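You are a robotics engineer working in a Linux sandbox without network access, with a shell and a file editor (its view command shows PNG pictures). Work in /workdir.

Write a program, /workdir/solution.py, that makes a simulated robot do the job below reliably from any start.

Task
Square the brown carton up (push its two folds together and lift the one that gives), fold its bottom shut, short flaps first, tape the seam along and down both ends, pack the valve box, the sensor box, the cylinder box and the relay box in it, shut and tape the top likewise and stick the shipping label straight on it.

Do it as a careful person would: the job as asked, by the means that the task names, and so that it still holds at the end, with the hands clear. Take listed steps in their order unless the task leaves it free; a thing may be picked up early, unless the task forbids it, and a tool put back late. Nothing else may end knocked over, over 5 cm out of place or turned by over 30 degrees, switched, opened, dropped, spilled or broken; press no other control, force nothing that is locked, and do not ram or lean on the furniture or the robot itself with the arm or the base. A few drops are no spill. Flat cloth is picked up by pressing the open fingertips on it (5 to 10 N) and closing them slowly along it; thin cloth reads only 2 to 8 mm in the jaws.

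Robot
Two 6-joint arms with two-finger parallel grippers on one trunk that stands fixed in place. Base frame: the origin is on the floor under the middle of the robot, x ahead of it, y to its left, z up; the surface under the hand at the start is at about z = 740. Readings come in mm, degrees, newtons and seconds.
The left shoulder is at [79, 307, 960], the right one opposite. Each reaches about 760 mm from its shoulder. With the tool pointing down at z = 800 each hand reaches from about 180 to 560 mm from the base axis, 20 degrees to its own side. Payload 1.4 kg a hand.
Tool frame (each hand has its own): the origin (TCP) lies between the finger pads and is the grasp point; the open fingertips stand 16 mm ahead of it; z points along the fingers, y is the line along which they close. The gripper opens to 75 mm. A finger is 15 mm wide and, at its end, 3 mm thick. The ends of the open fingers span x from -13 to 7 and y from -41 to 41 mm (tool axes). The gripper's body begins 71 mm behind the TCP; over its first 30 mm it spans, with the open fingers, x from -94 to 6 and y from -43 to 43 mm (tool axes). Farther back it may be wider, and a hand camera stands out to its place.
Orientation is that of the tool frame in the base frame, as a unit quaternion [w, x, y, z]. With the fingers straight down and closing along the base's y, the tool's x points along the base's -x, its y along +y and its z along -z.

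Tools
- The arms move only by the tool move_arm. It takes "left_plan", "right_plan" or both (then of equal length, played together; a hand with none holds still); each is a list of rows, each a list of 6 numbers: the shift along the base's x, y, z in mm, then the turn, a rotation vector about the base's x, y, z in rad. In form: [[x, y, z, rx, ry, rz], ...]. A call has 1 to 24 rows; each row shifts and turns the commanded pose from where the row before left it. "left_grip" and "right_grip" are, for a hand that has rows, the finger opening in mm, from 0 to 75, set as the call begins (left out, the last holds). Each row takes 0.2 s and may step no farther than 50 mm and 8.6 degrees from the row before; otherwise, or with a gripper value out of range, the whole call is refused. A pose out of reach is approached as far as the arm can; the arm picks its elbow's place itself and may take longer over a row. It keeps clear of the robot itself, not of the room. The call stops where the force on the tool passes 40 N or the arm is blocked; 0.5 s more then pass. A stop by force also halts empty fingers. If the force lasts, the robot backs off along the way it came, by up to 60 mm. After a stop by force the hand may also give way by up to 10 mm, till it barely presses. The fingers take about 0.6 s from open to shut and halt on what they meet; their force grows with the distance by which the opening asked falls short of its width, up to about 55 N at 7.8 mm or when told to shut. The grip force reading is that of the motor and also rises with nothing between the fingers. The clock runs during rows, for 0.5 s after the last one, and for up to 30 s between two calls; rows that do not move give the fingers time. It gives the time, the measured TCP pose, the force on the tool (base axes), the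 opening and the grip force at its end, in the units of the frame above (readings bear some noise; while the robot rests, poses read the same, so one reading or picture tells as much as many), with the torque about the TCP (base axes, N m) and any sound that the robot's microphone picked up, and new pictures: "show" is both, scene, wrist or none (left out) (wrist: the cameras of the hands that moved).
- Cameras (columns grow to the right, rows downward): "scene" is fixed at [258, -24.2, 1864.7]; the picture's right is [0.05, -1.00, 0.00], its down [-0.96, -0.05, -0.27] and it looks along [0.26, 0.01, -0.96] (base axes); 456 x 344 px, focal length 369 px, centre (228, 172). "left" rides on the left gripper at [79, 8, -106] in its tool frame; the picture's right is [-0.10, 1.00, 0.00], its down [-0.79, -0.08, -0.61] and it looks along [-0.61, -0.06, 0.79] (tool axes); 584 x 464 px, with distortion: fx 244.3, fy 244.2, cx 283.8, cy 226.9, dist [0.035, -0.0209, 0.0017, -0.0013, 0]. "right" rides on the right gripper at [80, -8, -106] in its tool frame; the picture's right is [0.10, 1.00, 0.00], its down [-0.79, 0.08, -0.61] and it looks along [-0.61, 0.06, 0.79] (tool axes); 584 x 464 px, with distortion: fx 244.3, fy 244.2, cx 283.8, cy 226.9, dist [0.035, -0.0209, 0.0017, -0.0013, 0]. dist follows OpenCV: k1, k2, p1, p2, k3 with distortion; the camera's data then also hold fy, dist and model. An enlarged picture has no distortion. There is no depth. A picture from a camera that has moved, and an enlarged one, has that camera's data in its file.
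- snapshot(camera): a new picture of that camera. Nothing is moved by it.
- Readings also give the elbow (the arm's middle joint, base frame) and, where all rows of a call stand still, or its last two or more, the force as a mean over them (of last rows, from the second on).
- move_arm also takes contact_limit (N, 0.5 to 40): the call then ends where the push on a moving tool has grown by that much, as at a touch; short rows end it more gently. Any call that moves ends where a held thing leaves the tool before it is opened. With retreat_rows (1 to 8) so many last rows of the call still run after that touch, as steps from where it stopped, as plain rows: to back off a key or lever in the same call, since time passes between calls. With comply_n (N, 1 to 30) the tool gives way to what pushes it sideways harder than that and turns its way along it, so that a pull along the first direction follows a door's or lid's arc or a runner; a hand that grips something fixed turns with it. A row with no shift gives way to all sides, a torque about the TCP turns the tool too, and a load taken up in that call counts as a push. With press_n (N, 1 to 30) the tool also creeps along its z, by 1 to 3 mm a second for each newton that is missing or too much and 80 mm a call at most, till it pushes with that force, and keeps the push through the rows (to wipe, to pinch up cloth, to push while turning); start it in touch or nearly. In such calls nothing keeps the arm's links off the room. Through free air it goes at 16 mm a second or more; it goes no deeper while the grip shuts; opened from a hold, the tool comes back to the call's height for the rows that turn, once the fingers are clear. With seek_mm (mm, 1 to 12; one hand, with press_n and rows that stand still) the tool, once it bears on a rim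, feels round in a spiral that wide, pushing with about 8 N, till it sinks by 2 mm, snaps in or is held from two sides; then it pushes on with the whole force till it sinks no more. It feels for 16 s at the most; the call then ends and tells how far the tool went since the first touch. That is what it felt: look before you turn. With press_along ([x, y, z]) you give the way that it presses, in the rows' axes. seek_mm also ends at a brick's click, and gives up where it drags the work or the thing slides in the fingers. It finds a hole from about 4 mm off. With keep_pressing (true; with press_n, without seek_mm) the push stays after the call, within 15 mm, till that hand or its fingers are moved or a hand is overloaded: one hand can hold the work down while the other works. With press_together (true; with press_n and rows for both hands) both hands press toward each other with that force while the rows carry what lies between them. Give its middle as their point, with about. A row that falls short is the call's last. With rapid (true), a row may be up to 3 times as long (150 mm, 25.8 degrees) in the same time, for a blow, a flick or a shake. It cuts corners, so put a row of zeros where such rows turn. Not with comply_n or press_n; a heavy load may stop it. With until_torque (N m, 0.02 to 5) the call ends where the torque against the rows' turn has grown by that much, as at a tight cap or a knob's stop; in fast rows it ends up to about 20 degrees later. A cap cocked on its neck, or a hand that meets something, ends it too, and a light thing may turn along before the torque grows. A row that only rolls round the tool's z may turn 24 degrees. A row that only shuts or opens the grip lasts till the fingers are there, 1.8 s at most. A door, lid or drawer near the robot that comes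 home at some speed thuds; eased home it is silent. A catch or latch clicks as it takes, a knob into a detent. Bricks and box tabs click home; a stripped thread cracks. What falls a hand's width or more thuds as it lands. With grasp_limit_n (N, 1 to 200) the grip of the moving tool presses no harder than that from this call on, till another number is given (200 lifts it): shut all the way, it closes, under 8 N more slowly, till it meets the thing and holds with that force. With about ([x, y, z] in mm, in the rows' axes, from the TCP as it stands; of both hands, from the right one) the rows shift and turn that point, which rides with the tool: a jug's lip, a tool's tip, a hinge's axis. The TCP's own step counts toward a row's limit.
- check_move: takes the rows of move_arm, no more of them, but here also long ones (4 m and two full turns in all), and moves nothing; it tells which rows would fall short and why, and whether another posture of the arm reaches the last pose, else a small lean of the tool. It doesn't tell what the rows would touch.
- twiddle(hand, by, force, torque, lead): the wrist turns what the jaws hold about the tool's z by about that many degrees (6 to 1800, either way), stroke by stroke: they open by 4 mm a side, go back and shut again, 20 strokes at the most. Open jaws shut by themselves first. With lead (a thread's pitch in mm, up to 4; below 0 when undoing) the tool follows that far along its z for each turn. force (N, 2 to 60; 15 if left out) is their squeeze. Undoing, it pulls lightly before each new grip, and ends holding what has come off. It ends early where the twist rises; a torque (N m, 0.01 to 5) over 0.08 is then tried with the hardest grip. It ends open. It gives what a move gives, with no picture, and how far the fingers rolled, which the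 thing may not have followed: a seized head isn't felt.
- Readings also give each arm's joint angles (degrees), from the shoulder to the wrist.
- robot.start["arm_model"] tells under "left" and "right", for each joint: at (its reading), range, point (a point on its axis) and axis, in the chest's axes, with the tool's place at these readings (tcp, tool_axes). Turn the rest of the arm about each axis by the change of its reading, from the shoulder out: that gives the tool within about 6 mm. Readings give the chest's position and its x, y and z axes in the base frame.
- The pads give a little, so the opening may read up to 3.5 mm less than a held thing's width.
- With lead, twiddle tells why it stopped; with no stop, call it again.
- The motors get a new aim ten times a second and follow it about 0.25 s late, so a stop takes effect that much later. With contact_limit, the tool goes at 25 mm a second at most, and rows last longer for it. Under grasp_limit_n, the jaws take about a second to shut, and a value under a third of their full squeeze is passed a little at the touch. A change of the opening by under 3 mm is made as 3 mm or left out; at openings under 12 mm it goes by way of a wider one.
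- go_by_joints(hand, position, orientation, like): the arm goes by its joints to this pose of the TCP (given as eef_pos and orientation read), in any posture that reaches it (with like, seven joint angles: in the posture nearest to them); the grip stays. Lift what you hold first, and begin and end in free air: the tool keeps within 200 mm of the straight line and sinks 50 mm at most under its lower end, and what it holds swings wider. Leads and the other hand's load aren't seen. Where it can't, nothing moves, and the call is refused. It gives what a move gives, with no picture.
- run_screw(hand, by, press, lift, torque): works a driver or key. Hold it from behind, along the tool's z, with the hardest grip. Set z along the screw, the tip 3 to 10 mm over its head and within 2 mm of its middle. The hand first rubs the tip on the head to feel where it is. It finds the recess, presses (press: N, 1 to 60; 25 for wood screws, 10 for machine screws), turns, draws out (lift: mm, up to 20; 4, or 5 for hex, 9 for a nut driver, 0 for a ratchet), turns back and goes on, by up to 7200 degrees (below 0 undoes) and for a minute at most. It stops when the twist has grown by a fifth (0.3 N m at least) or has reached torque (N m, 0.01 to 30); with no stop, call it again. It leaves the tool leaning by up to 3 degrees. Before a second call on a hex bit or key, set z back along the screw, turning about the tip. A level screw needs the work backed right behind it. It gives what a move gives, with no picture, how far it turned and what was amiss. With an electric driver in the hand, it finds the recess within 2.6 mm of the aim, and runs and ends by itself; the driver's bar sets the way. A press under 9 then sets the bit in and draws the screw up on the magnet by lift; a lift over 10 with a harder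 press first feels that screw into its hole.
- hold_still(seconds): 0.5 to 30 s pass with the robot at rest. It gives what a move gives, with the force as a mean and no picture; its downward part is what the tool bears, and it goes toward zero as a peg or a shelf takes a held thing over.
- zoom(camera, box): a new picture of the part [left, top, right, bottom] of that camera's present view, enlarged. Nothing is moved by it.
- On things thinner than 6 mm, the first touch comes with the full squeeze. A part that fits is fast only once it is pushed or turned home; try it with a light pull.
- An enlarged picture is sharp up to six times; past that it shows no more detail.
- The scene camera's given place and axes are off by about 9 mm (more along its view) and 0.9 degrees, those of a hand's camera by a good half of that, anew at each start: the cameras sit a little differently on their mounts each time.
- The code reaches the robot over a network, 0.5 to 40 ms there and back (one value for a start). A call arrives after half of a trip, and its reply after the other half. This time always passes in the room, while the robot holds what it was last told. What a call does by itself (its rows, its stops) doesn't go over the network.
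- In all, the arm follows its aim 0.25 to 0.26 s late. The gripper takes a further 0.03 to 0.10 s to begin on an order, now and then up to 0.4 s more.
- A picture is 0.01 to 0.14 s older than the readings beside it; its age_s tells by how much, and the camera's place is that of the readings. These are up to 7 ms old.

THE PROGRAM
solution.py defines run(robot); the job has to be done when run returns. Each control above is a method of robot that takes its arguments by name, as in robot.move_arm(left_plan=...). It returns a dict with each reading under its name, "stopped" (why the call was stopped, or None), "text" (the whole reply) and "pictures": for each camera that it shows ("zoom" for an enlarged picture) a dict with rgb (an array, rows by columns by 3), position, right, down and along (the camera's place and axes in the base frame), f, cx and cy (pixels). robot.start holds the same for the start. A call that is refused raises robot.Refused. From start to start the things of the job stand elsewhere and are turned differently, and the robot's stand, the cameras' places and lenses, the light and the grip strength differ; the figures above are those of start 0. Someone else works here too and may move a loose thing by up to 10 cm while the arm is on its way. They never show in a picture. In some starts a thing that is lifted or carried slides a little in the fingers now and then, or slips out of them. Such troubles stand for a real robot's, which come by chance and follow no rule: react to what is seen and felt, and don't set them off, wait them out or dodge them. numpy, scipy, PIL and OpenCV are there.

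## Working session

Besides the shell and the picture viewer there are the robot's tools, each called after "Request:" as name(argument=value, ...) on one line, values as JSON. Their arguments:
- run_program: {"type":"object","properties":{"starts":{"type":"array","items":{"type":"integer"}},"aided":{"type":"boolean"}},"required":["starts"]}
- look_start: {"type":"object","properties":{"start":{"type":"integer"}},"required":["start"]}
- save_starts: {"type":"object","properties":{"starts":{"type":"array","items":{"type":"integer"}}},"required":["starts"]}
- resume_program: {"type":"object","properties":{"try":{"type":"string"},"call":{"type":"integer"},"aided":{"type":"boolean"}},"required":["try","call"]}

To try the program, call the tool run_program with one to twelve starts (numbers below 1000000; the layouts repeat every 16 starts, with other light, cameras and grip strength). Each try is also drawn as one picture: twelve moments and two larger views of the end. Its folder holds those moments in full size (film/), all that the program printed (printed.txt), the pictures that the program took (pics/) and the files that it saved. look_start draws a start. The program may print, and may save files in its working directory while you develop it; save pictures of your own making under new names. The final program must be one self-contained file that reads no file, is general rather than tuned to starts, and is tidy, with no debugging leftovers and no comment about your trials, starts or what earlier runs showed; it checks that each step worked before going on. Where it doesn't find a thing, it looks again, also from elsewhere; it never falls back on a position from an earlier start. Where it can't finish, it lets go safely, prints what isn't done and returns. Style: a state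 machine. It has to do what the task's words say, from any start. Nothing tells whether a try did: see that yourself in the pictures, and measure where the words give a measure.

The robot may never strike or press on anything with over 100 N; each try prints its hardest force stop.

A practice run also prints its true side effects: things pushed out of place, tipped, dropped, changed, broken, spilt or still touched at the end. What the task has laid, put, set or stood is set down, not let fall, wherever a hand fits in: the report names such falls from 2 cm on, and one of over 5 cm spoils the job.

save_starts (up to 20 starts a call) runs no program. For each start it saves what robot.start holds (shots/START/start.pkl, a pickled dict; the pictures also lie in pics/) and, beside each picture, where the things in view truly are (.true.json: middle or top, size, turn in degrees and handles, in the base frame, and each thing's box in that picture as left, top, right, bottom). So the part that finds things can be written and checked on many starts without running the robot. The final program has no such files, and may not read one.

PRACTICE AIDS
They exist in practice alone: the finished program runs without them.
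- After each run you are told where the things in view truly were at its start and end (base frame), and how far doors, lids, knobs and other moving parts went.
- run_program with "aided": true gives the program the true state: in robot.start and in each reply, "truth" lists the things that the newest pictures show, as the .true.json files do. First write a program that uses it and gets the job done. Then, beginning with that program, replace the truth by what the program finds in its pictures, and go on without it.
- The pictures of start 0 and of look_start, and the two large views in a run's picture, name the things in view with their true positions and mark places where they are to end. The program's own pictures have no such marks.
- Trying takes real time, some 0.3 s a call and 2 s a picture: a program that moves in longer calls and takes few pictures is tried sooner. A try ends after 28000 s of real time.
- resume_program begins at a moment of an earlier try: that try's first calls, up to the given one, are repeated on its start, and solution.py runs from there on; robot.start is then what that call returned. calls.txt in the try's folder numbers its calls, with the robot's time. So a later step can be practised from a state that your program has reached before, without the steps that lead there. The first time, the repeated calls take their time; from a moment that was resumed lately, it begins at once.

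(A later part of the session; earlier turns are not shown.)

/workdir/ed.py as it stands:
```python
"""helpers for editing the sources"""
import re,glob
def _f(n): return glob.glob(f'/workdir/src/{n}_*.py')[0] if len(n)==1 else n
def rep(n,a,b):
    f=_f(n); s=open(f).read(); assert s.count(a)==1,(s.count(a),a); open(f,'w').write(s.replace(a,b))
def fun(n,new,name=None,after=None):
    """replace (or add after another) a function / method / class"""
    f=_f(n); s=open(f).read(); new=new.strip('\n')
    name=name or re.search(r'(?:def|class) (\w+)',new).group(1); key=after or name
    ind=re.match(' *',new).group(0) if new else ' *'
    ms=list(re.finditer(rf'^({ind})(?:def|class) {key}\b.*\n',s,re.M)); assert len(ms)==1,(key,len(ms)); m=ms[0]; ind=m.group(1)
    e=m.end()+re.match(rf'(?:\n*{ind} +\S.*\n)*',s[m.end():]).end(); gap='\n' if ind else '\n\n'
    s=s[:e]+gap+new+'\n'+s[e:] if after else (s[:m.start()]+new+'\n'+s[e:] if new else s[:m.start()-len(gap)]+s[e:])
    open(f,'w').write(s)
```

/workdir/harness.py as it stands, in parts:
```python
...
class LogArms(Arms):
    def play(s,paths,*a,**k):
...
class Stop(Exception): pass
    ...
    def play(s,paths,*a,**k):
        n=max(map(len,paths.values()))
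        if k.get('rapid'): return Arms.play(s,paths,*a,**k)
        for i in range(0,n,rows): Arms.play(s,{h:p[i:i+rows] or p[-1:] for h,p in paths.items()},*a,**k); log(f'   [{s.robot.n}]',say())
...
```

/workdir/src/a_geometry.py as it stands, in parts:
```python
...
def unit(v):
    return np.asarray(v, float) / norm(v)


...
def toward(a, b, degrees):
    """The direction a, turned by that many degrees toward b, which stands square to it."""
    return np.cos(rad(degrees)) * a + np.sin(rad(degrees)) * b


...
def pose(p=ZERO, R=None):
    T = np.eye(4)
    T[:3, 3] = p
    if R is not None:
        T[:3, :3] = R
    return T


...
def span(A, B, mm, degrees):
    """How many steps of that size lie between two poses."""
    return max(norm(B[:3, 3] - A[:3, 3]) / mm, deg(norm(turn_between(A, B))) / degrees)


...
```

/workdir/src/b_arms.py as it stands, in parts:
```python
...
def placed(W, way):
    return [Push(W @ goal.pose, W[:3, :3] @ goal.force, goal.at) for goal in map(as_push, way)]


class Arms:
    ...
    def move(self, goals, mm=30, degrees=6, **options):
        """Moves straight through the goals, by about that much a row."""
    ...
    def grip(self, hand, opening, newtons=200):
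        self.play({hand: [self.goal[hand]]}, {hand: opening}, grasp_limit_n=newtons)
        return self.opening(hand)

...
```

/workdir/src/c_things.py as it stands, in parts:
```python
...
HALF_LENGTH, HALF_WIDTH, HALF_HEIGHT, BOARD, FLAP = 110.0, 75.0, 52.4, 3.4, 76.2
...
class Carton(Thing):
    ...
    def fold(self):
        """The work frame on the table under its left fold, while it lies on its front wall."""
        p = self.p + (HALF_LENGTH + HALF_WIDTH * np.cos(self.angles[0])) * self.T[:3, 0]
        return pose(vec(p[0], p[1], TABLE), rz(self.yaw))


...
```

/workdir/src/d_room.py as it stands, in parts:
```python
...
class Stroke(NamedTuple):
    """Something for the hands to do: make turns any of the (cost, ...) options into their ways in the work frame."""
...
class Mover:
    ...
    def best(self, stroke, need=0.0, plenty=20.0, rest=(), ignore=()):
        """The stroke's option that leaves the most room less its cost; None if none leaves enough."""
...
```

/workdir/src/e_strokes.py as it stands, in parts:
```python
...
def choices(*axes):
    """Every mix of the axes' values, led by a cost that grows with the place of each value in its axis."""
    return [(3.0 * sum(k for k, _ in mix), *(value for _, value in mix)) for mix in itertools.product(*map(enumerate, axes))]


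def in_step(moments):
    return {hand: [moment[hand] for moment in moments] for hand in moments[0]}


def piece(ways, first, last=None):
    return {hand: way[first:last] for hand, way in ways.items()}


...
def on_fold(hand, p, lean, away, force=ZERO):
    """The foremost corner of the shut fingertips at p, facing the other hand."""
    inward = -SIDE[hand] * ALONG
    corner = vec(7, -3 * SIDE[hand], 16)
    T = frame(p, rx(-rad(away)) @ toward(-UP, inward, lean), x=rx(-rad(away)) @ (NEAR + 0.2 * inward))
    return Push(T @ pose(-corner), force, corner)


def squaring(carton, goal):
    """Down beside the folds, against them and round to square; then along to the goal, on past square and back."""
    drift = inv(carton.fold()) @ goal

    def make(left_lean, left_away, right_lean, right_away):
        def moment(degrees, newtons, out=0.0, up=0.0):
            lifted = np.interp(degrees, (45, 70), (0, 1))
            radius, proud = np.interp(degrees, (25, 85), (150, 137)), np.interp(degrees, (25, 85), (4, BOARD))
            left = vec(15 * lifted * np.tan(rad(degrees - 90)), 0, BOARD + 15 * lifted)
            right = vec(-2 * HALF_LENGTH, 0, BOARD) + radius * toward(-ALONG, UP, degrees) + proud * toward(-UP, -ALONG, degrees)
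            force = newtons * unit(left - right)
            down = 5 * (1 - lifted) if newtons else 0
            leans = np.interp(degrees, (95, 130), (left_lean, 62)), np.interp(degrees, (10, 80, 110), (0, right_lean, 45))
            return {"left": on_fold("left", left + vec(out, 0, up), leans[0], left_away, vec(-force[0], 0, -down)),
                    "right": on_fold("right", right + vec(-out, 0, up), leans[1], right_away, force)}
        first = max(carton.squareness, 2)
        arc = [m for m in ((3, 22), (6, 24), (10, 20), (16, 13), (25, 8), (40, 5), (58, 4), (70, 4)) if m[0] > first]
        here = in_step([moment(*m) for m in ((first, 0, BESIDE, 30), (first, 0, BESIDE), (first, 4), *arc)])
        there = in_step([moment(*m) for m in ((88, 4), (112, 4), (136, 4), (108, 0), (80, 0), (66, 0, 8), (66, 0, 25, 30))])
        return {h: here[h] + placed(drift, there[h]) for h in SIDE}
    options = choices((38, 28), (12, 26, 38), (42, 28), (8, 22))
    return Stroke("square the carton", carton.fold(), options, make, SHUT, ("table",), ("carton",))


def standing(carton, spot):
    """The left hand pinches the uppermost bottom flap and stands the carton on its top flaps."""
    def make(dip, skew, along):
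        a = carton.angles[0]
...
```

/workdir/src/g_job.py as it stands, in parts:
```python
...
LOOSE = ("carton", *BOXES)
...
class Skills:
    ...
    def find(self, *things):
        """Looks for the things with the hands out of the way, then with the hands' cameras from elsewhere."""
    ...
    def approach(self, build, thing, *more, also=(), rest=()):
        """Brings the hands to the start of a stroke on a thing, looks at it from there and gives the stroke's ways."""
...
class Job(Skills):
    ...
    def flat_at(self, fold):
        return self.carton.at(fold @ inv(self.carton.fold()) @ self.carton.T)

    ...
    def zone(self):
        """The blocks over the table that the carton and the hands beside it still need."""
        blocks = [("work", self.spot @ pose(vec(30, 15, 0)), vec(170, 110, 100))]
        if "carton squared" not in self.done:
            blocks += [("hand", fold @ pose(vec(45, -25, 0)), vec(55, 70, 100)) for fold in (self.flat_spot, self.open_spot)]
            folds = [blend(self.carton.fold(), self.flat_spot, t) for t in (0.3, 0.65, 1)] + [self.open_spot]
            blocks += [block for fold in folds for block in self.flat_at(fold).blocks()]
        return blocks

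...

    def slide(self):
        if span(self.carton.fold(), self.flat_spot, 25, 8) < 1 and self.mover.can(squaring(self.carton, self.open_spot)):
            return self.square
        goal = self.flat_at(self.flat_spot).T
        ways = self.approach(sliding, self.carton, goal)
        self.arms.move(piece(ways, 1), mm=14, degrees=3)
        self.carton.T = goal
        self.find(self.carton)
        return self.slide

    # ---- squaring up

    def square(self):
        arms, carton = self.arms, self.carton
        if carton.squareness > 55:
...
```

```bash
cd /workdir && cat src/f_eyes.py
```

```text
from e_strokes import *
# ---------------------------------------------------------------- pictures

# A colour's range of hue (degrees) and its least saturation; brown takes in the tape's orange.
HUES = {"brown": (15, 46, 0.22), "orange": (20, 42, 0.5), "yellow": (36, 62, 0.2), "red": (-20, 14, 0.35),
        "green": (95, 160, 0.13), "blue": (200, 240, 0.3)}
COLOURS = [*HUES, "white", "dark", ""]
WARM = COLOURS.index("yellow")  # the colours up to this one do not show against each other
BARE_TABLE = np.array([[x, y, TABLE] for x in range(380, 600, 12) for y in range(-700, 190, 12)])
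ARM_GROUPS = [range(0, 9), range(9, 18), range(18, 27), range(27, 31), (26, 31, 32), range(32, 38)]
HIDDEN = -1


def sample(image, pixels, *layer, order=1, outside=0):
    return ndimage.map_coordinates(image, np.broadcast_arrays(*layer, pixels[..., 1], pixels[..., 0]), order=order, cval=outside)


def circle(n):
    return np.array([[np.cos(a), np.sin(a)] for a in 2 * np.pi * fractions(n)])


@functools.cache
def wireframe(half, drum):
    """Points along a part's edges, each with the normals of the two faces that meet there."""
    ring = circle(24) if drum else itertools.product((-1, 1), repeat=2)
    hull, rows = ConvexHull([vec(*xy, z) * half for xy in ring for z in (-1, 1)]), []
    for (face, k), neighbour in np.ndenumerate(hull.neighbors):
        a, b = hull.equations[[face, neighbour], :3]
        p, q = hull.points[np.delete(hull.simplices[face], k)]
        if face < neighbour and a @ b < 0.999 and norm(q - p) > 2:
            steps = fractions(norm(q - p) / 7)
            rows += [[p + t * (q - p), a, b] for t in steps - steps[0] / 2]
    return hull.points, *np.array(rows).transpose(1, 0, 2)


class Rim(NamedTuple):
    """Points of an outline: their part and colour, their place and the way out, in the room and in the picture."""
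    part: np.ndarray
    colour: np.ndarray
    point: np.ndarray
    out: np.ndarray
    pixel: np.ndarray
    normal: np.ndarray
    scale: np.ndarray


class View:
    """A picture freed of distortion, with a map for each colour."""

    def __init__(self, camera, picture, arms, greys):
        self.camera = camera
        self.joints = {hand: (arms.angles(hand), arms.opening(hand)) for hand in SIDE}
        self.f = vec(picture["f"], picture.get("fy", picture["f"]))
        self.centre = vec(picture["cx"], picture["cy"]) - 0.5
        self.T = frame(picture["position"], picture["along"], x=vec(*picture["right"]))
        rgb = picture["rgb"].astype(np.float32) + 8
        if "dist" in picture:
            rgb = cv2.undistort(rgb, np.vstack([np.column_stack([np.diag(self.f), self.centre]), UP]), vec(*picture["dist"]))
        self.blank = ndimage.binary_dilation(rgb[..., 1] < 8, iterations=3, border_value=1)
        greys[camera] = self.table_grey(rgb, greys.get(camera, vec(140, 140, 133)))
        self.rgb = np.float32(rgb / greys[camera])
        hue, saturation, self.light = cv2.split(cv2.cvtColor(cv2.GaussianBlur(self.rgb, (0, 0), 0.6), cv2.COLOR_RGB2HSV))
        maps = {"white": np.clip((self.light - 1.04) / 0.28, 0, 1.3) * (saturation < 0.17), "dark": (self.light < 0.68) & (saturation < 0.3)}
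        for colour, (low, high, least) in HUES.items():
            maps[colour] = ((hue - low) % 360 < high - low) & (saturation > least)
        for colour in ("yellow", "green", "blue"):
            maps[colour] = np.maximum(maps[colour], 0.5 * maps["white"])
        lettering = np.ones((2 * round(self.f[0] / (70 if camera in SIDE else 330)) + 1,) * 2)
        self.maps = np.array([cv2.morphologyEx(np.float32(maps[colour]), cv2.MORPH_CLOSE, lettering) for colour in COLOURS[:-1]])

    def table_grey(self, rgb, before):
        """The colour of the bare table in this picture, or as before if too little of it shows."""
        greys = sample(rgb.transpose(2, 0, 1), self.project(BARE_TABLE)[0][:, None], np.arange(3), order=0) / before
        greys = greys[(greys[:, 1] > 0.67) & (np.ptp(greys, axis=1) < 0.2 * greys[:, 1])]
        return before * np.median(greys, axis=0) if len(greys) > 60 else before

    def project(self, points):
        """Their pixels and depths."""
        local = (points - self.T[:3, 3]) @ self.T[:3, :3]
        return local[..., :2] / np.maximum(local[..., 2:], 1) * self.f + self.centre, local[..., 2]

    def paint(self, canvas, points, value, radii=None):
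        """Fills the outline of these points, or of balls round them."""
        pixels, depths = self.project(points)
        ahead = depths > (15 if radii is None else radii + 12)
        if radii is not None:
            pixels = pixels[:, None] + circle(8) * (radii * self.f[0] / np.maximum(depths, 1))[:, None, None]
        if ahead.any():
            cv2.fillConvexPoly(canvas, cv2.convexHull(np.int32(16 * pixels[ahead].reshape(-1, 2))), int(value), shift=4)

    def hidden(self, offsets):
        """Where the picture shows nothing, or an arm."""
        canvas = np.zeros(self.blank.shape, np.uint8)
        self.paint(canvas, apply(CHEST[1], wireframe(tuple(CHEST[2]), False)[1]), 1)
        for hand, (q, opening) in self.joints.items():
            balls = arm_balls(hand, q + offsets[hand], opening)
            for group in ARM_GROUPS[:3 if hand == self.camera else None]:
                self.paint(canvas, balls[group, :3], 1, balls[group, 3] + (1 if hand == self.camera else 5))
        return (canvas > 0) | self.blank | (cv2.dilate(canvas, np.ones((61, 61))) * self.maps[-1] * (self.camera in SIDE) > 0)

    def outlines(self, things, hidden):
        """The part of each thing's outline that should show."""
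        canvas, eye, rims = np.full(hidden.shape, len(COLOURS), np.int16), self.T[:3, 3], {}
        for number, thing in enumerate(sorted(things, key=lambda t: -norm(t.p - eye)), 1):
            rows = []
            for k, part in sorted(enumerate(thing.parts()), key=lambda p: -norm(apply(thing.T, p[1].pose[:3, 3]) - eye)):
                T, colour = thing.T @ part.pose, COLOURS.index(part.colour)
                corners, points, a, b = wireframe(tuple(part.half), part.drum)
                self.paint(canvas, apply(T, np.vstack([corners, points])), 16 * number + max(colour, WARM))
                rays = points - apply(inv(T), eye)
                on = ((rays * a).sum(1) * (rays * b).sum(1) < 0) & bool(part.colour)
                out = np.abs((rays * b).sum(1))[on, None] * a[on] + np.abs((rays * a).sum(1))[on, None] * b[on]
                rows.append((np.full(len(out), k), np.full(len(out), colour), apply(T, points[on]), out @ T[:3, :3].T))
            rims[thing] = number, self.rim(*map(np.concatenate, zip(*rows)))
        canvas[hidden] = HIDDEN
        for thing, (number, rim) in rims.items():
            inside, outside = (sample(canvas, rim.pixel + d * rim.normal, order=0, outside=HIDDEN) for d in (-2.5, 2.5))
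            own = np.maximum(rim.colour, WARM)
            shows = (inside == 16 * number + own) & (outside % 16 != own) & (outside != HIDDEN)
            shows &= (rim.scale > 0) & (rim.point[:, 2] < TABLE + thing.stands_out_to)
            rims[thing] = Rim(*(column[shows] for column in rim))
        return rims

    def rim(self, part, colour, point, out):
        out = out / norm(out, axis=1, keepdims=True)
        pixel, depth = self.project(point)
        normal = out @ self.T[:3, :2]
        length = norm(normal, axis=1)
        return Rim(part, colour, point, out, pixel, normal / length[:, None], self.f[0] / depth / length)

    def misses(self, rim, reach):
        """How many pixels farther out than each point its colour ends; nan where it does not within reach."""
        steps = np.arange(-int(reach.max()) - 3, int(reach.max()) + 4)
        profiles = sample(self.maps, rim.pixel[:, None] + steps[:, None] * rim.normal[:, None], rim.colour[:, None])
        drops = ndimage.correlate1d(profiles, vec(1, 1, 1, 0, -1, -1, -1) / 3) * (np.abs(steps) <= reach[:, None])
        best = (drops * (1 - 0.25 * (steps / reach[:, None]) ** 2)).argmax(1)
        across = rim.pixel[:, None] + (steps[best, None] + np.arange(-3, 4))[..., None] * rim.normal[:, None]
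        changes = (np.diff(sample(self.rgb.transpose(2, 0, 1), across[:, :, None], np.arange(3)), axis=1) ** 2).sum(2) + 1e-9
        return np.where(drops.max(1) > 0.4, steps[best] + changes @ np.arange(-2.5, 3) / changes.sum(1), np.nan)

    def find_fingertips(self, tool):
        """The fingertips that stand out in a hand's own picture: their places on the tool and their pixels."""
        tips = {side: vec(7, side * (self.joints[self.camera][1] / 2 + 1.5), 16) for side in (1, -1)}
        pixels = {side: self.project(apply(tool, tip))[0] for side, tip in tips.items()}
        drawn, found = np.full(self.light.shape, 255, np.uint8), []
        for side, pixel in pixels.items():
            wedge = np.array([[-1.5, 0.7], [1.5, 0.7], [13, 18], [-5, 18]]) * (side, 1) * self.f / 244
            cv2.fillConvexPoly(drawn, np.int32(16 * (pixel + wedge)), 0, cv2.LINE_AA, 4)
        for side, (u, v) in ((side, np.int32(pixel)) for side, pixel in pixels.items()):
            match = cv2.matchTemplate(np.minimum(self.light[v - 34:v + 35, u - 34:u + 35], 0.9), np.float32(drawn[v - 10:v + 11, u - 10:u + 11]), cv2.TM_CCOEFF_NORMED)
            _, likeness, _, place = cv2.minMaxLoc(match)
            if likeness > 0.88:
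                found.append((tips[side], pixels[side] + place - 24))
        return found


# ---------------------------------------------------------------- finding things

def own_twists(T):
    """How a body moves (shift of the origin, turn) when it shifts along and turns about its own axes."""
    R = T[:3, :3]
    return np.block([[R, np.cross(T[:3, 3], R.T).T], [np.zeros((3, 3)), R]])


def nudged(T, step):
    return T @ pose(step[:3], rot(step[3:]))


class Eyes:
    """Fits the things' outlines to the pictures; a Kalman filter also learns how the cameras sit and how the joints misread."""

    def __init__(self, robot, arms, world):
        self.robot, self.arms, self.world, self.greys = robot, arms, world, {}
        first = {camera: View(camera, picture, arms, self.greys) for camera, picture in robot.start["pictures"].items()}
        self.mount = {camera: inv(arms.now(camera)) @ view.T if camera in SIDE else view.T for camera, view in first.items()}
        self.overview, self.unused = first["scene"], [first[hand] for hand in SIDE]
        sizes = {**dict.fromkeys(first, 6), "left arm": 9, "right arm": 9, **{t.name: 6 + len(t.angles) for t in world.things}}
        self.slot = {name: slice(end - size, end) for (name, size), end in zip(sizes.items(), np.cumsum(list(sizes.values())))}
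        self.cov = np.eye(sum(sizes.values()))
        self.doubt("scene", np.diag(vec(7, 7, 14, *rad([0.7] * 3)) ** 2))
        for hand in SIDE:
            self.doubt(hand, np.diag(vec(3.5, 3.5, 6, *rad([0.45] * 3)) ** 2))
            A = np.diag(vec(*rad([0.6, 0.6, 0.6, 2.5, 2.5, 2.5]), 3, 3, 3))
            A[6:, :6] = -jacobian(hand, rad([0, 25, 90, 65, 90, 0]), ZERO) @ A[:6, :6]  # joints are off by degrees, yet the TCP only by millimetres
            self.doubt(hand + " arm", A @ A.T)

    def doubt(self, name, cov):
        slot = self.slot[name]
        self.cov[slot], self.cov[:, slot] = 0, 0
        self.cov[slot, slot] = cov

    def loosen(self, thing):
        """Allows for the thing having slid on the table or in the fingers."""
        if thing.hand:
            R, spread = thing.grasp[:3, :3], vec(4, 0.7, 4, *rad([1, 4, 1]))
        else:
            thing.T = thing.at_rest()
            R, spread = thing.T[:3, :3], vec(15, 15, 0.8, *rad([0.5, 0.5, 8]))
        A = block_diag(R.T * spread[:3], R.T * spread[3:], np.diag(thing.play()))
        self.doubt(thing.name, A @ A.T)

    # ---- taking pictures

    def scene_view(self, things):
        """The whole scene, or the part round these things enlarged."""
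        if not things:
            self.overview = View("scene", self.robot.snapshot(camera="scene")["pictures"]["scene"], self.arms, self.greys)
            return self.overview
        size = vec(*self.overview.light.shape[::-1])
        pixels, depths = self.overview.project(np.array([thing.p for thing in things]))
        half = size * min(((np.ptp(pixels, axis=0) + 500 * self.overview.f / depths.mean()) / size).max(), 1) / 2
        middle = np.clip((pixels.min(0) + pixels.max(0)) / 2, half, size - half)
        reply = self.robot.zoom(camera="scene", box=[round(x) for x in (*(middle - half), *(middle + half))])
        return View("scene", reply["pictures"]["zoom"], self.arms, self.greys)

    def hand_view(self, hand):
        return View(hand, self.robot.snapshot(camera=hand)["pictures"][hand], self.arms, self.greys)

    def tool(self, view):
        return fk(view.camera, view.joints[view.camera][0] + self.arms.offset[view.camera]) if view.camera in SIDE else pose()

    def place(self, views):
        """Puts the cameras and the held things where they are now believed to be."""
        for view in views:
            view.T = self.tool(view) @ self.mount[view.camera]
        for thing in self.world.things:
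            if thing.hand:
                thing.T = self.arms.now(thing.hand) @ thing.grasp

    # ---- fitting

    def twists(self, view, name, T, hand):
        """How a body moves with each number of the filter's state."""
        twists = np.zeros((6, len(self.cov)))
        twists[:, self.slot[name]][:, :6] = own_twists(T)
        if hand in SIDE:
            twists[:, self.slot[hand + " arm"]] = np.hstack([joint_twists(hand, view.joints[hand][0] + self.arms.offset[hand]), np.eye(6, 3)])
        return twists

    def slopes(self, view, rim, twists, thing=None):
        """How many pixels each point of a rim moves out with each number of the filter's state."""
        slopes = np.hstack([rim.out, np.cross(rim.point, rim.out)]) @ (twists - self.twists(view, view.camera, view.T, view.camera))
        if thing and len(thing.angles):
            before = np.array([inv(thing.T @ part.pose) for part in thing.parts()])
            for k, change in enumerate(0.001 * np.eye(len(thing.angles))):
                twin = thing.bent(change)
                moves = (twin.T @ np.array([part.pose for part in twin.parts()]) @ before - np.eye(4))[rim.part, :3] / 0.001
                slopes[:, self.slot[thing.name].start + 6 + k] = np.einsum("ni,nij,nj->n", rim.out, moves, np.insert(rim.point, 3, 1, axis=1))
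        return slopes * rim.scale[:, None]

    def measure(self, view, tips, things, reach):
        """Slopes, misses and noise (pixels) of each thing's outline and of the fingertips."""
        for thing, rim in view.outlines(things, view.hidden(self.arms.offset)).items():
            if len(rim.part) > 3:
                slopes = self.slopes(view, rim, self.twists(view, thing.name, thing.T, thing.hand), thing)
                noise = np.hypot(0.8, 0.8 * rim.scale)
                likely = 3 * np.sqrt(((slopes @ self.cov) * slopes).sum(1))
                yield thing, slopes, view.misses(rim, 3 * noise + np.minimum(likely, reach)), noise
        for tip, pixel in tips:
            point = apply(self.tool(view), tip)
            rim = view.rim(None, None, np.array([point] * 2), np.cross(point - view.T[:3, 3], view.T[:3, :2].T))
            twists = self.twists(view, view.camera, np.zeros((4, 4)), view.camera)
            yield None, self.slopes(view, rim, twists), ((pixel - rim.pixel) * rim.normal).sum(1), np.full(2, 1.5)

    def shift(self, step):
        for camera, mount in self.mount.items():
            self.mount[camera] = nudged(mount, step[self.slot[camera]])
        for hand in SIDE:
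            self.arms.offset[hand] = self.arms.offset[hand] + step[self.slot[hand + " arm"]][:6]
            BASE[hand] = BASE[hand] + step[self.slot[hand + " arm"]][6:]
        for thing in self.world.known():
            own = step[self.slot[thing.name]]
            if thing.hand:
                thing.grasp = nudged(thing.grasp, own[:6])
            thing.become(thing.at(nudged(thing.T, own[:6])).bent(own[6:]))

    def fit(self, views, things):
        """Gives the things whose outlines disagree with the pictures; if there are none, the fit is kept."""
        prior, moved = np.linalg.inv(self.cov), np.zeros(len(self.cov))
        self.place(views)
        tips = [view.find_fingertips(self.tool(view)) if view.camera in SIDE else [] for view in views]
        for reach in (28, 20, 14, 9, 5, 3, 1, 0):
            weights, pull, seen, agreed = prior.copy(), -prior @ moved, Counter(), Counter()
            for view, found in zip(views, tips):
                for thing, slopes, misses, noise in self.measure(view, found, things, reach):
                    good, misses = np.isfinite(misses), np.nan_to_num(misses)
                    weight = good * min(1, 12 / max(good.sum(), 1)) / ((noise + reach / 4) ** 2 + misses ** 2 / 2)
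                    weights += slopes.T * weight @ slopes
                    pull += slopes.T * weight @ misses
                    seen[thing] += len(good)
                    agreed[thing] += good.sum()
            step = np.linalg.solve(weights, pull)
            moved += step
            self.shift(step)
            self.place(views)
        self.tally = {thing.name: (agreed[thing], seen[thing]) for thing in things if seen[thing]}
        refuted = [thing for thing in things if agreed[thing] < 0.6 * seen[thing] - 5]
        if refuted:
            self.shift(-moved)
            self.place(views)
        else:
            self.cov = np.linalg.inv(weights)
        return refuted

    # ---- searching

    def search(self, thing, views, reach):
        """Tries the thing at every place within reach and every turn; takes the best if it is good enough."""
        start = thing.at(thing.at_rest())
        grid = np.array([[x, y, start.p[2]] for x in np.arange(*thing.range_x, thing.grain) for y in np.arange(-850, 450, thing.grain)]) - start.p
        grid = grid[norm(grid, axis=1) < reach]
        grid = grid[block_gaps(*Room(self.world.blocks(), ignore=(thing.name, "table")).arrays(), np.insert(start.p + grid, 3, 0, axis=1)).min(0) > 0]
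        best, found = 0.34, None
        for view in views:
            hidden = view.hidden(self.arms.offset)
            maps = np.where(hidden, np.nan, view.maps)
            far = ndimage.distance_transform_edt(~(maps[COLOURS.index(thing.parts()[0].colour)] > 0.7))
            pixels, depths = view.project(start.p + grid)
            shifts = grid[sample(far, pixels, order=0, outside=1e4) * np.abs(depths) / view.f[0] < 2 * thing.grain]
            if not len(shifts):
                continue
            centred = copy.copy(view)
            centred.T, centred.f = frame(view.T[:3, 3], start.p - view.T[:3, 3], x=AHEAD), vec(0.6, 0.6) * norm(start.p - view.T[:3, 3])
            centred.centre = vec(*hidden.shape[::-1]) / 2
            for (cost, shape), turn in itertools.product(start.shapes(), thing.turns):
                twin = shape.at(turned(shape.T, rad(turn) * UP, shape.p))
                rim = centred.outlines([twin], np.zeros_like(hidden))[twin]
                rim = Rim(*(column[::len(column) // 50 + 1] for column in rim))
                inside, outside = (sample(maps, view.project(shifts[:, None] + rim.point + d * rim.out)[0], rim.colour, order=0, outside=np.nan)
                                   for d in np.outer((-1, 1), thing.grain * np.resize((0.6, 1.2), len(rim.part)))[..., None])
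                scores = np.nan_to_num(inside - outside - 0.2).mean(1) - cost
                if scores.max() > best:
                    best, found = scores.max(), twin.at(shifted(twin.T, shifts[scores.argmax()]))
        self.score = best
        if found:
            thing.become(found)
        return bool(found)

    def look(self, things, hands=(), everywhere=False):
        """Looks with the scene camera and these hands' cameras; gives those of the things that it does not find."""
        self.place([self.overview])
        views = [self.scene_view(() if everywhere else things), *map(self.hand_view, hands)]
        self.place(views)
        self.latest = views[0]
        for hand in SIDE:
            slot = self.slot[hand + " arm"]
            self.cov[slot, slot] += np.diag(vec(*rad([0.1, 0.1, 0.1, 0.3, 0.3, 0.3]), 0.3, 0.3, 0.3) ** 2)
        missing = [thing for thing in things if thing.T is None and not self.search(thing, views, np.inf)]
        searched = set()
        for thing in (thing for thing in things if thing not in missing):
            if everywhere and len(thing.shapes()) > 1:
                self.search(thing, views[:1], 160)
            self.loosen(thing)
        while refuted := self.fit(views + self.unused, [thing for thing in self.world.known() if thing not in missing]):
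            for thing in refuted:
                if thing.hand or thing in searched or not self.search(thing, views, np.inf if everywhere else 160):
                    missing.append(thing)
                searched.add(thing)
                self.loosen(thing)
        self.unused = []
        return [thing for thing in things if thing in missing]

    def find_table(self):
        """Finds the bright rim at the table's near and left edges, and the board at its back."""
        view, world = self.overview, self.world

        def edge(lines, inward):
            outside, *inside = (sample(view.light, view.project(lines + d * inward)[0], outside=np.nan) for d in (-6, 5, 20, 35))
            return lines[np.nan_to_num(np.clip(np.min(inside, axis=0) - outside, 0, 0.5)).mean(1).argmax(), 0]
        world.near = edge(np.array([[[x, y, TABLE] for y in range(-650, 190, 10)] for x in range(160, 420, 3)]), AHEAD)[0]
        world.left = edge(np.array([[[world.near + x, y, TABLE] for x in range(20, 400, 10)] for y in range(170, 450, 3)]), -LEFTWARD)[1]
        return self.search(world.board, [view], np.inf)

    def taped(self):
        """Whether the last picture shows tape along the carton's upper seam."""
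        seam = apply(self.world.carton.lid(), [[s, across, 0] for s in range(-100, 101, 10) for across in (-6, 6)])
        return sample(self.latest.maps, self.latest.project(seam)[0], COLOURS.index("orange")).mean() > 0.7
```

```bash
cd /workdir && cat truth.py && ./lg 055_start1 | cut -c1-190 | tail -32; ls runs | tail -8
```

```text
"""things from the practice truth"""
import sys; sys.path.insert(0,'/workdir/src')
from e_strokes import *
np.set_printoptions(precision=1,suppress=True,linewidth=220)
def true_carton(truth,prior):
    c=prior.at(prior.T); pts=[]; shear=None
    for n,t in truth.items():
        if not n.startswith('brown carton'): continue
        w=n.split()[2:]
        if w==['inside']: pts.append((None,t['top'])); continue
        wall,end=('front',0) if not w else (w[0],{'wall':0,'top':1,'bottom':-1}[w[1]])
        pts.append((f'{wall} flap {end}' if end else f'{wall} wall',t['centre']))
        if end: c.set_flaps([wall],end,t['now'])
        elif wall!='front': shear=rad(180-t['now'] if wall=='back' else t['now'])
    if len(pts)<3: return None
    def fit(a):
        c.angles[0]=a; P={p.name:p.pose[:3,3] for p in c.parts()}
        M=np.array([P[k] if k else P['front wall']+vec(0,76.7,-45) for k,_ in pts]); W=np.array([p for _,p in pts])
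        R=Rotation.align_vectors(W-W.mean(0),M-M.mean(0))[0].as_matrix(); T=pose(W.mean(0)-R@M.mean(0),R)
        return np.sqrt(((apply(T,M)-W)**2).sum(1).mean())+.01*abs(a-prior.angles[0]),a,T
    _,c.angles[0],c.T=fit(shear) if shear is not None else min(map(fit,rad(np.arange(2,179,2))),key=lambda r:r[0])
    return c
def true_thing(truth,thing):
    """a twin of the thing at its true pose, or None"""
    if thing.name=='carton': return true_carton(truth,thing)
    t=truth.get({'tape gun':'red tape gun','label':'shipping label','feeder':'label feeder'}.get(thing.name,thing.name))
    if not t: return None
    c=vec(*t['centre']); yaw=rad(t['yaw']+(90 if thing.name in('label','feeder') else 0))
    if thing.name=='tape gun' and (thing.hand or t['tilt']>5):
        if not t.get('handles'): return thing.at(pose(c,thing.T[:3,:3]))
        u=unit(vec(*t['handles'][0])-c); z=unit(thing.T[:3,2]-u*(u@thing.T[:3,2]))
        return thing.at(frame(c,z,x=rot(-z*np.arctan2(-17,-94))@u))
    if thing.name in BOXES and thing.T is not None: yaw=thing.yaw+wrap(yaw-thing.yaw,np.pi)
    return thing.at(pose(c,rz(wrap(yaw-thing.yaw))@thing.T[:3,:3] if thing.hand else rz(yaw)))
def say(t):
    if t is None or t.T is None: return '?'
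    R=t.T[:3,:3]; s=f'({t.p[0]:.0f},{t.p[1]:.0f},{t.p[2]:.0f}) y{deg(t.yaw):.0f}'
    if t.name=='carton': s+=f' roll{deg(np.arctan2(R[2,1],R[2,2])):.0f} sq{t.squareness:.0f} '+' '.join(f"{w[0]}{'t' if e>0 else 'b'}{t.flap(w,e):.0f}" for e in (-1,1) for w in HINGE if abs(t.flap(w,e))>2)
    return s
def wrong(t,u):
    """how far t is off u"""
    if u is None or t.T is None: return '?'
    return f'{t.p-u.p} {deg(turn_between(u.T,t.T))}'
 [43] sq2 roll90 L[18 -2 4] tip[12 2 3] F[-4 -1 -5] R0[-202 -3 4] R1[-352 -5 9] tip[-355 5 4] F[4 -1 -1] [38, 26, 42, 22]
 [44] sq2 roll90 L[18 -2 4] tip[11 3 4] F[-8 -1 -4] R0[-202 -3 4] R1[-352 -4 9] tip[-354 7 4] F[9 0 1] [38, 26, 42, 22]
 [45] sq3 roll90 L[18 -2 4] tip[7 4 6] F[-15 0 -3] R0[-202 -3 4] R1[-352 -4 10] tip[-349 8 4] F[17 0 1] [38, 26, 42, 22]
 [46] sq7 roll90 L[19 -2 4] tip[6 3 7] F[-21 0 -3] R0[-201 -4 4] R1[-350 -4 23] tip[-345 7 16] F[23 -1 -2] [38, 26, 42, 22]
 [47] sq11 roll90 L[19 -3 4] tip[7 3 6] F[-18 0 -4] R0[-201 -3 4] R1[-349 -3 31] tip[-345 9 24] F[19 -1 -3] [38, 26, 42, 22]
 [48] sq16 roll90 L[19 -4 4] tip[9 2 5] F[-12 0 -5] R0[-201 -3 4] R1[-346 -2 45] tip[-345 10 39] F[12 -1 0] [38, 26, 42, 22]
 [49] sq21 roll90 L[19 -4 4] tip[10 1 5] F[-9 0 -5] R0[-201 -2 4] R1[-341 -1 58] tip[-342 11 52] F[9 -1 0] [38, 26, 42, 22]
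 [50] sq27 roll90 L[19 -4 4] tip[11 1 4] F[-7 0 -5] R0[-201 -1 4] R1[-335 0 71] tip[-337 11 67] F[7 -1 1] [38, 26, 42, 22]
 [51] sq34 roll90 L[20 -6 4] tip[12 -2 4] F[-6 0 -6] R0[-200 -2 4] R1[-325 0 87] tip[-327 11 83] F[6 -1 -1] [38, 26, 42, 22]
 [52] sq41 roll90 L[20 -6 4] tip[13 -2 5] F[-5 0 -5] R0[-200 -4 4] R1[-313 -2 102] tip[-316 9 97] F[5 -1 -1] [38, 26, 42, 22]
 [53] sq49 roll90 L[20 -7 4] tip[13 -2 6] F[-5 0 -4] R0[-200 -8 4] R1[-299 -8 117] tip[-302 4 112] F[5 -1 -2] [38, 26, 42, 22]
 [54] sq58 roll90 L[20 -7 5] tip[13 -2 6] F[-4 0 -2] R0[-200 -8 4] R1[-280 -8 131] tip[-282 3 124] F[3 0 -1] [38, 26, 42, 22]
 [55] sq63 roll89 L[19 -6 5] tip[13 -1 6] F[-4 1 0] R0[-201 -7 12] R1[-264 -6 148] tip[-262 4 130] F[3 0 0] [38, 26, 42, 22]
 [56] sq59 roll89 L[15 -2 10] tip[9 1 12] F[-2 1 3] R0[-203 -4 36] R1[-265 -3 173] tip[-253 5 133] F[3 0 -2] [38, 26, 42, 22]
 [57] sq48 roll87 L[12 0 10] tip[5 4 11] F[-3 0 1] R0[-198 0 76] R1[-261 5 212] tip[-232 4 139] F[3 -1 -1] [38, 26, 42, 22]
 [58] sq52 roll88 L[19 1 5] tip[13 5 5] F[-4 0 1] R0[-191 2 72] R1[-243 7 213] tip[-218 4 134] F[5 -1 -2] [38, 26, 42, 22]
 [59] sq43 roll87 L[18 3 7] tip[12 7 7] F[-4 0 1] R0[-179 4 106] R1[-230 10 247] tip[-194 3 133] F[4 0 -2] [38, 26, 42, 22]
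 [60] sq34 roll85 L[18 5 8] tip[13 9 9] F[-4 -1 1] R0[-163 5 134] R1[-218 13 273] tip[-166 5 131] F[2 0 -1] [38, 26, 42, 22]
 [61] sq32 roll77 L[9 5 20] tip[7 7 20] F[-1 0 1] R0[-160 29 159] R1[-207 54 299] tip[-144 8 120] F[1 0 -1] [38, 26, 42, 22]
 [62] sq30 roll77 L[14 6 18] tip[12 9 18] F[-1 0 1] R0[-147 32 165] R1[-191 57 306] tip[-125 8 107] F[1 0 -1] [38, 26, 42, 22]
 [63] sq28 roll77 L[19 6 18] tip[12 6 17] F[-1 0 0] R0[-145 29 163] R1[-195 52 303] tip[-126 9 108] F[0 -1 0] [38, 26, 42, 22]
 [64] sq27 roll77 L[17 5 20] tip[9 3 19] F[-1 0 0] R0[-158 28 152] R1[-221 52 285] tip[-154 6 121] F[1 0 -1] [38, 26, 42, 22]
 [65] sq27 roll79 L[19 6 19] tip[9 2 15] F[0 0 0] R0[-163 25 141] R1[-235 46 271] tip[-179 3 136] F[0 0 0] [38, 26, 42, 22]
 [66] sq27 roll80 L[18 8 18] tip[7 3 14] F[-1 0 0] R0[-172 25 129] R1[-251 45 254] tip[-206 2 137] F[0 0 0] [38, 26, 42, 22]
 [67] sq27 roll79 L[15 8 19] tip[6 3 14] F[-1 0 -1] R0[-180 26 118] R1[-267 47 239] tip[-234 3 139] F[1 -1 -1] [38, 26, 42, 22]
 [68] sq28 roll90 L[11 10 3] tip[5 2 14] F[-2 -1 -2] R0[-186 34 97] R1[-275 45 217] tip[-262 -1 139] F[1 0 -1] [38, 26, 42, 22]
 [69] sq28 roll90 L[13 10 3] tip[7 2 14] F[-1 0 -1] R0[-194 32 75] R1[-296 42 184] tip[-289 2 131] F[1 0 0] [38, 26, 42, 22]
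 [70] sq28 roll90 L[48 14 3] tip[18 3 34] F[-1 0 0] R0[-172 29 13] R1[-300 38 90] tip[-300 3 150] F[1 0 0] [38, 26, 42, 22]
 [71] sq14 roll90 L[48 14 4] tip[25 3 44] F[-2 -1 -1] R0[-171 29 3] R1[-316 39 40] tip[-305 3 162] F[1 0 0] [38, 26, 42, 22]
 search carton 0.73 (422,-213,762) y87 roll90 sq14 
 [73] look cpu1.2 carton (428,-213,762) y87 roll90 sq14 err [-2.2 -5.6 -0.2] [0.3 0.1 -0.8] 329/329;
== [73] end t85 wall49 pics4
050_start5
051_start5
052_start5
053_start1
053_start9
054_start1
054_start9
055_start1
```

```bash
cd /workdir && cat > e1.py <<'EOF'
from ed import *
fun('e','''
def squaring(carton, goal):
    """Down beside the folds, against them and round to square; then along to the goal, on past square and back.

    Until the right wall is steep, a fingertip would slide down it, so the side of the finger bears on its upper edge.
    """
    drift = inv(carton.fold()) @ goal

    def make(left_lean, left_away, right_lean, right_away):
        def moment(degrees, newtons, out=0.0, up=0.0):
            lifted = np.interp(degrees, (70, 95), (0, 1))
            leans = np.interp(degrees, (95, 130), (left_lean, 62)), np.interp(degrees, (10, 82, 112), (0, right_lean, 45))
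            left = vec(15 * lifted * np.tan(rad(degrees - 90)), 0, BOARD + 15 * lifted)
            edge = vec(-2 * HALF_LENGTH - BOARD * np.sin(rad(degrees)), 0, BOARD) + 2 * HALF_WIDTH * toward(-ALONG, UP, degrees)
            right = edge + np.interp(degrees, (16, 70), (4, 14)) * toward(-UP, ALONG, min(leans[1], 90 - degrees))
            force = newtons * unit(left - right)
            down = 5 * (1 - lifted) if newtons else 0
            return {"left": on_fold("left", left + vec(out, 0, up), leans[0], left_away, vec(-force[0], 0, -down)),
                    "right": on_fold("right", right + vec(-out, 0, up), leans[1], right_away, force)}
        first = max(carton.squareness, 2)
        arc = [m for m in ((3, 22), (6, 24), (10, 20), (16, 13), (25, 8), (40, 5), (58, 4), (70, 4), (82, 4), (95, 4)) if m[0] > first]
        here = in_step([moment(*m) for m in ((first, 0, BESIDE, 30), (first, 0, BESIDE), (first, 4), *arc)])
        there = in_step([moment(*m) for m in ((100, 4), (116, 4), (136, 4), (108, 0), (80, 0), (66, 0, 8), (66, 0, 25, 30))])
        return {h: here[h] + placed(drift, there[h]) for h in SIDE}
    options = choices((38, 28), (12, 26, 38), (4, 12), (8, 22))
    return Stroke("square the carton", carton.fold(), options, make, SHUT, ("table",), ("carton",))
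''')
fun('d','''
    def swept(self, stroke, ignore):
        """Blocks round those parts of the arms that come near the table in a stroke."""
        option = self.best(stroke, -np.inf, ignore=ignore)
        balls = np.vstack([self.balls(h, ik(h, goal.pose)[0], stroke.grip[h]) for h, way in stroke.ways(option).items() for goal in way])
        return [("arm", pose(ball[:3]), np.full(3, ball[3] + 8)) for ball in balls if ball[2] - ball[3] < TABLE + 50]
''',after='choose')
rep('g','''            blocks += [("hand", fold @ pose(vec(45, -25, 0)), vec(55, 70, 100)) for fold in (self.flat_spot, self.open_spot)]
''','''            blocks += self.mover.swept(squaring(self.flat_at(self.flat_spot), self.open_spot), LOOSE)
''')
fun('g','''
    def slide(self):
        if span(self.carton.fold(), self.flat_spot, 25, 8) < 1:
            stroke = squaring(self.carton, self.open_spot)
            if self.mover.can(stroke, ignore=LOOSE):
                self.flat_spot = self.carton.fold()
                return self.square if self.mover.can(stroke) else self.make_room
        goal = self.flat_at(self.flat_spot).T
        ways = self.approach(sliding, self.carton, goal)
        self.arms.move(piece(ways, 1), mm=14, degrees=3)
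        self.carton.T = goal
        self.find(self.carton)
        return self.make_room
''')
EOF
python3 e1.py; cat dry.py; cat why.py; cat facts.py data.py
```

```text
"""offline dry run of the job with perfect arms and eyes"""
import sys,time,pickle; sys.path.insert(0,'/workdir/src')
import g_job as J
from g_job import *
from facts import *
np.set_printoptions(precision=0,suppress=True,linewidth=200)
def soft(c,m):
    if not c and m.startswith(('no ','cannot')) and 'tape came' not in m: raise Trouble(m)
J.require=soft
class Robot:
    class Refused(Exception): pass
class FakeArms(Arms):
    def __init__(s):
        s.robot=Robot(); s.offset={h:np.zeros(6) for h in SIDE}; s.lead=dict(s.offset); s.trim=dict(s.offset); s.weight={h:(0,ZERO) for h in SIDE}
        s.goal={'left':Push(frame(vec(295,410,1000),-UP,x=-AHEAD)),'right':Push(frame(vec(322,-229,955),-UP,x=-AHEAD))}; s.sent={h:s.aim(h) for h in SIDE}; s.g={h:75 for h in SIDE}; s.t=0; s.n=0; s.heard='rip snap'
    def q(s,h): return ik(h,s.aim(h))[0]
    def opening(s,h):
        t=s.world.held(h); return max(s.g[h],t.width if t else 0)
    def play(s,paths,grip=None,rapid=False,**o):
        for h,p in paths.items():
            for g in p: s.sent[h]=s.command(h,as_push(g))
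        s.g.update(grip or {}); n=max(map(len,paths.values())); s.t+=.2*n+.55*(1+n//24)+(.8 if o else 0); s.n+=1
    def settle(s,g): s.move(g)
class FakeEyes:
    def __init__(s,w,A): s.w,s.A,s.n=w,A,0
    def look(s,things,hands=(),reach=0,**k):
        s.n+=1+len(hands)
        for t in s.w.things:
            if t.hand: t.T=s.A.now(t.hand)@t.grasp
        return []
    def __getattr__(s,n): return lambda *a,**k: True
def world(n):
    w=World(); T=pickle.load(open('/workdir/layouts.pkl','rb'))[n]; T.setdefault('brown carton',dict(centre=[480,-250,742],yaw=-100))
    P=lambda t,d=0: pose(t['centre'],rz(rad(t['yaw']+d)))
    for b in w.boxes: b.T=P(T[b.name])
    c=P(T['brown carton'],180); w.carton.T=w.carton.resting(apply(c,vec(-75,0,0)),heading(c[:3,0]),1)
    w.label.T=P(T['shipping label'],90); w.feeder.T=w.label.T@pose(vec(31,0,-37.6))
    fixtures(w,n); return w
def go(n,verbose=False):
    w=world(n); A=FakeArms(); A.world=w; E=FakeEyes(w,A); j=Job(A,w,E); out=[]; t0=time.process_time()
    def xy(T): return f'({T[0,3]:.0f},{T[1,3]:.0f},{deg(heading(T[:3,0])):.0f})'
    while j.state and len(out)<70:
        name=j.state.__name__; t=time.process_time(); s=A.t
        try: j.state=j.state()
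        except Trouble as e:
            out.append(f'!!{name}: {e}')
            if verbose: import traceback; traceback.print_exc()
            break
        out.append(name)
        if verbose: print(name,f'cpu {time.process_time()-t:.1f} sim {A.t-s:.1f}',[o for o in getattr(j,'chosen',[]) if np.ndim(o)==0])
    c=Counter(out)
    print(n,*([xy(j.spot)] if j.spot is not None else []),*([xy(j.flat_spot),xy(j.open_spot),xy(j.packing_spot)] if j.flat_spot is not None else []),f"room {c['make_room']-1} pack {c['pack']-5} gun {c['fetch_gun']-2}/{c['return_gun']-1} sim {A.t:.0f} calls {A.n} pics {E.n} cpu {time.process_time()-t0:.0f}",out[-1],flush=True)
    return j
if __name__=='__main__':
    ns=[int(a) for a in sys.argv[1:]] or range(16)
    if len(ns)==1: go(ns[0],True)
    else:
        import multiprocessing as mp
        def f(n): go(n)
        with mp.get_context('fork').Pool(2) as p: p.map(f,ns,1)
from dry import *
def why(j,stroke,option,ignore=(),rest=()):
    room=Room(j.world.blocks(),stroke.touch,stroke.ignore+ignore); ways=stroke.ways(option); out=[]
    for k in range(max(map(len,ways.values()))):
        both=[]; row=[]
        for h,w in ways.items():
            q,m=ik(h,w[min(k,len(w)-1)].pose); b=arm_balls(h,q,stroke.grip.get(h,j.arms.opening(h))); both.append(b)
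            g=block_gaps(room.poses,room.halves,b); g[room.touched,:2*len(FINGER)]=np.inf
            i,n=np.unravel_index(g.argmin(),g.shape); row.append(f'{h} m{deg(m):.0f} q{deg(q)} {room.names[i]}#{n} {g.min():.0f}')
        if len(both)+len(rest)==2: row.append(f'arms {ball_gap(*both,*rest)-10:.0f}')
        print(k,' | '.join(row))
def slacks(j,stroke,ignore=(),rest=(),n=12):
    room=Room(j.world.blocks(),stroke.touch,stroke.ignore+ignore)
    r=sorted(((j.mover.slack(stroke.ways(o[1:]),room,stroke.grip,rest),k) for k,o in enumerate(stroke.options)),reverse=True)
    print(stroke.what,[(round(s),[o for o in stroke.options[k][1:] if np.ndim(o)==0]) for s,k in r[:n]])
    return stroke.options[r[0][1]][1:]
def job(n):
    w=world(n); A=FakeArms(); A.world=w; return Job(A,w,FakeEyes(w,A))
if __name__=='__main__':
    old=Mover.choose; watch=sys.argv[2:]
    def choose(s,stroke,rest=()):
        class j: world=s.world; arms=s.arms; mover=s
        try:
            o=old(s,stroke,rest)
            if any(w in stroke.what for w in watch): slacks(j,stroke,rest=rest); why(j,stroke,o,rest=rest)
            return o
        except Trouble:
            if stroke.options: o=slacks(j,stroke,rest=rest); why(j,stroke,o,rest=rest)
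            raise
    Mover.choose=choose
    j=go(int(sys.argv[1]),True)
    import topview; topview.sheet([topview.draw(j.world,j.zone() if j.flat_spot is not None else [],S=.8)],1)
from c_things import *
EDGES=[(340,265),(335,310),(330,320),(180,385),(335,210),(245,405),(240,220),(375,200),(345,330),(235,335),(360,260),(190,375),(300,290),(345,385),(290,305),(275,365)]
FOOT=[830,820,810,600,675,720,720,800,815,695,800,600,715,825,765,655]
FOOTY=[-330,-320,-310,-290,-300,-220,-400,-400,-300,-370,-400,-200,-50,-230,-300,-210]
GUN={0:(569,-696),4:(569,-696),1:(569,-596),2:(569,-596),8:(569,-596),3:(419,-496),5:(469,-496),6:(469,-696),7:(619,-696),9:(469,-596),10:(569,-646),11:(419,-546),12:(519,-646),13:(569,-546),14:(519,-596),15:(519,-596)}
def fixtures(w,n):
    w.near,w.left=EDGES[n]; w.board.T=pose(vec(FOOT[n],FOOTY[n],TABLE),rz(np.pi/2)); w.gun.T=pose(vec(*GUN[n],769),rz(rad(10)))
import pickle,cv2,glob,numpy as np
from recview import records,sheet
def dec(p): return {**p,'rgb':cv2.imdecode(np.frombuffer(p['rgb'],np.uint8),1)}
SURVEYS=(0,3,4,6,7,8,9,10,11,12,13,15)
def survey(n):
    r,t=pickle.load(open(f'/workdir/runs/049_start{n}/rec.pkl','rb'))
    for x in r: x['pic']=dec(x['pic'])
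    return r,t
```

```bash
cd /workdir && cat > e1.py <<'EOF'
from ed import *
rep('dry.py',"s.sent={h:s.aim(h) for h in SIDE};","s.sent={h:ik(h,s.aim(h))[0] for h in SIDE};")
rep('dry.py',"w.label.T=P(T['shipping label'],90); w.feeder.T=w.label.T@pose(vec(31,0,-37.6))","w.feeder.T=P(T['shipping label'],90)@pose(vec(31,0,-37.6))")
EOF
python3 e1.py; export OMP_NUM_THREADS=1; time python3 dry.py
```

```text
1 (430,-130,120) (450,-70,92) (450,-70,92) (445,-250,112) room 3 pack 4 gun 0/0 sim 530 calls 244 pics 105 cpu 11 stick_label
0 (430,-130,120) (450,-70,92) (450,-70,92) (445,-250,112) room 4 pack 4 gun 1/1 sim 580 calls 272 pics 112 cpu 13 stick_label
2 (430,-130,120) (450,-70,92) (450,-70,92) (445,-250,112) room 2 pack 4 gun 0/0 sim 516 calls 235 pics 103 cpu 12 stick_label
3 (430,-130,120) (450,-30,76) (450,-70,92) (430,-210,120) room 1 pack 2 gun 0/0 sim 490 calls 209 pics 97 cpu 16 stick_label
4 (415,-170,120) (405,-210,92) (405,-210,92) (445,-250,112) room 3 pack 3 gun 1/1 sim 554 calls 254 pics 108 cpu 14 stick_label
6 (415,-170,120) (405,-70,92) (405,-70,92) (445,-250,112) room 4 pack 3 gun 0/0 sim 537 calls 244 pics 105 cpu 10 stick_label
5 (430,-130,120) (435,-50,84) (450,-70,92) (430,-170,112) room 1 pack 3 gun 0/0 sim 502 calls 220 pics 99 cpu 21 stick_label
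7 (460,-130,120) (450,-70,92) (450,-70,92) (460,-250,112) room 2 pack 4 gun 1/1 sim 555 calls 253 pics 108 cpu 10 stick_label
8 (430,-130,120) (450,-70,92) (450,-70,92) (445,-250,112) room 3 pack 4 gun 0/0 sim 526 calls 245 pics 105 cpu 11 stick_label
9 (430,-130,120) (435,-70,92) (435,-70,92) (445,-250,112) room 4 pack 3 gun 0/0 sim 535 calls 245 pics 105 cpu 10 stick_label
10 (445,-130,120) (450,-70,92) (450,-70,92) (445,-250,112) room 3 pack 4 gun 1/1 sim 556 calls 263 pics 110 cpu 11 stick_label
11 (430,-130,120) (390,-90,84) (405,-130,100) (460,-230,112) room 2 pack 3 gun 0/0 sim 523 calls 227 pics 101 cpu 19 stick_label
12 (415,-190,120) (375,-190,92) (390,-190,100) (415,-250,112) room 3 pack 4 gun 0/0 sim 551 calls 244 pics 105 cpu 21 stick_label
13 (430,-130,120) (450,-70,92) (450,-70,92) (445,-230,112) room 3 pack 4 gun 0/0 sim 523 calls 244 pics 105 cpu 13 stick_label
14 (430,-130,120) (435,-90,92) (435,-90,92) (445,-250,112) room 2 pack 3 gun 0/0 sim 498 calls 226 pics 101 cpu 9 stick_label
15 (430,-130,120) (450,-70,92) (450,-70,92) (445,-250,112) room 3 pack 4 gun 0/0 sim 540 calls 245 pics 105 cpu 11 stick_label
real	1m51.403s
user	3m32.111s
sys	0m0.107s
```

```bash
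cd /workdir && cat > solution.py <<'EOF'
import sys; sys.path.insert(0,'/workdir')
from harness import play
def run(robot): play(robot,mishaps=2)
EOF
cp solution.py stub.py
```

```text
(no output)
```

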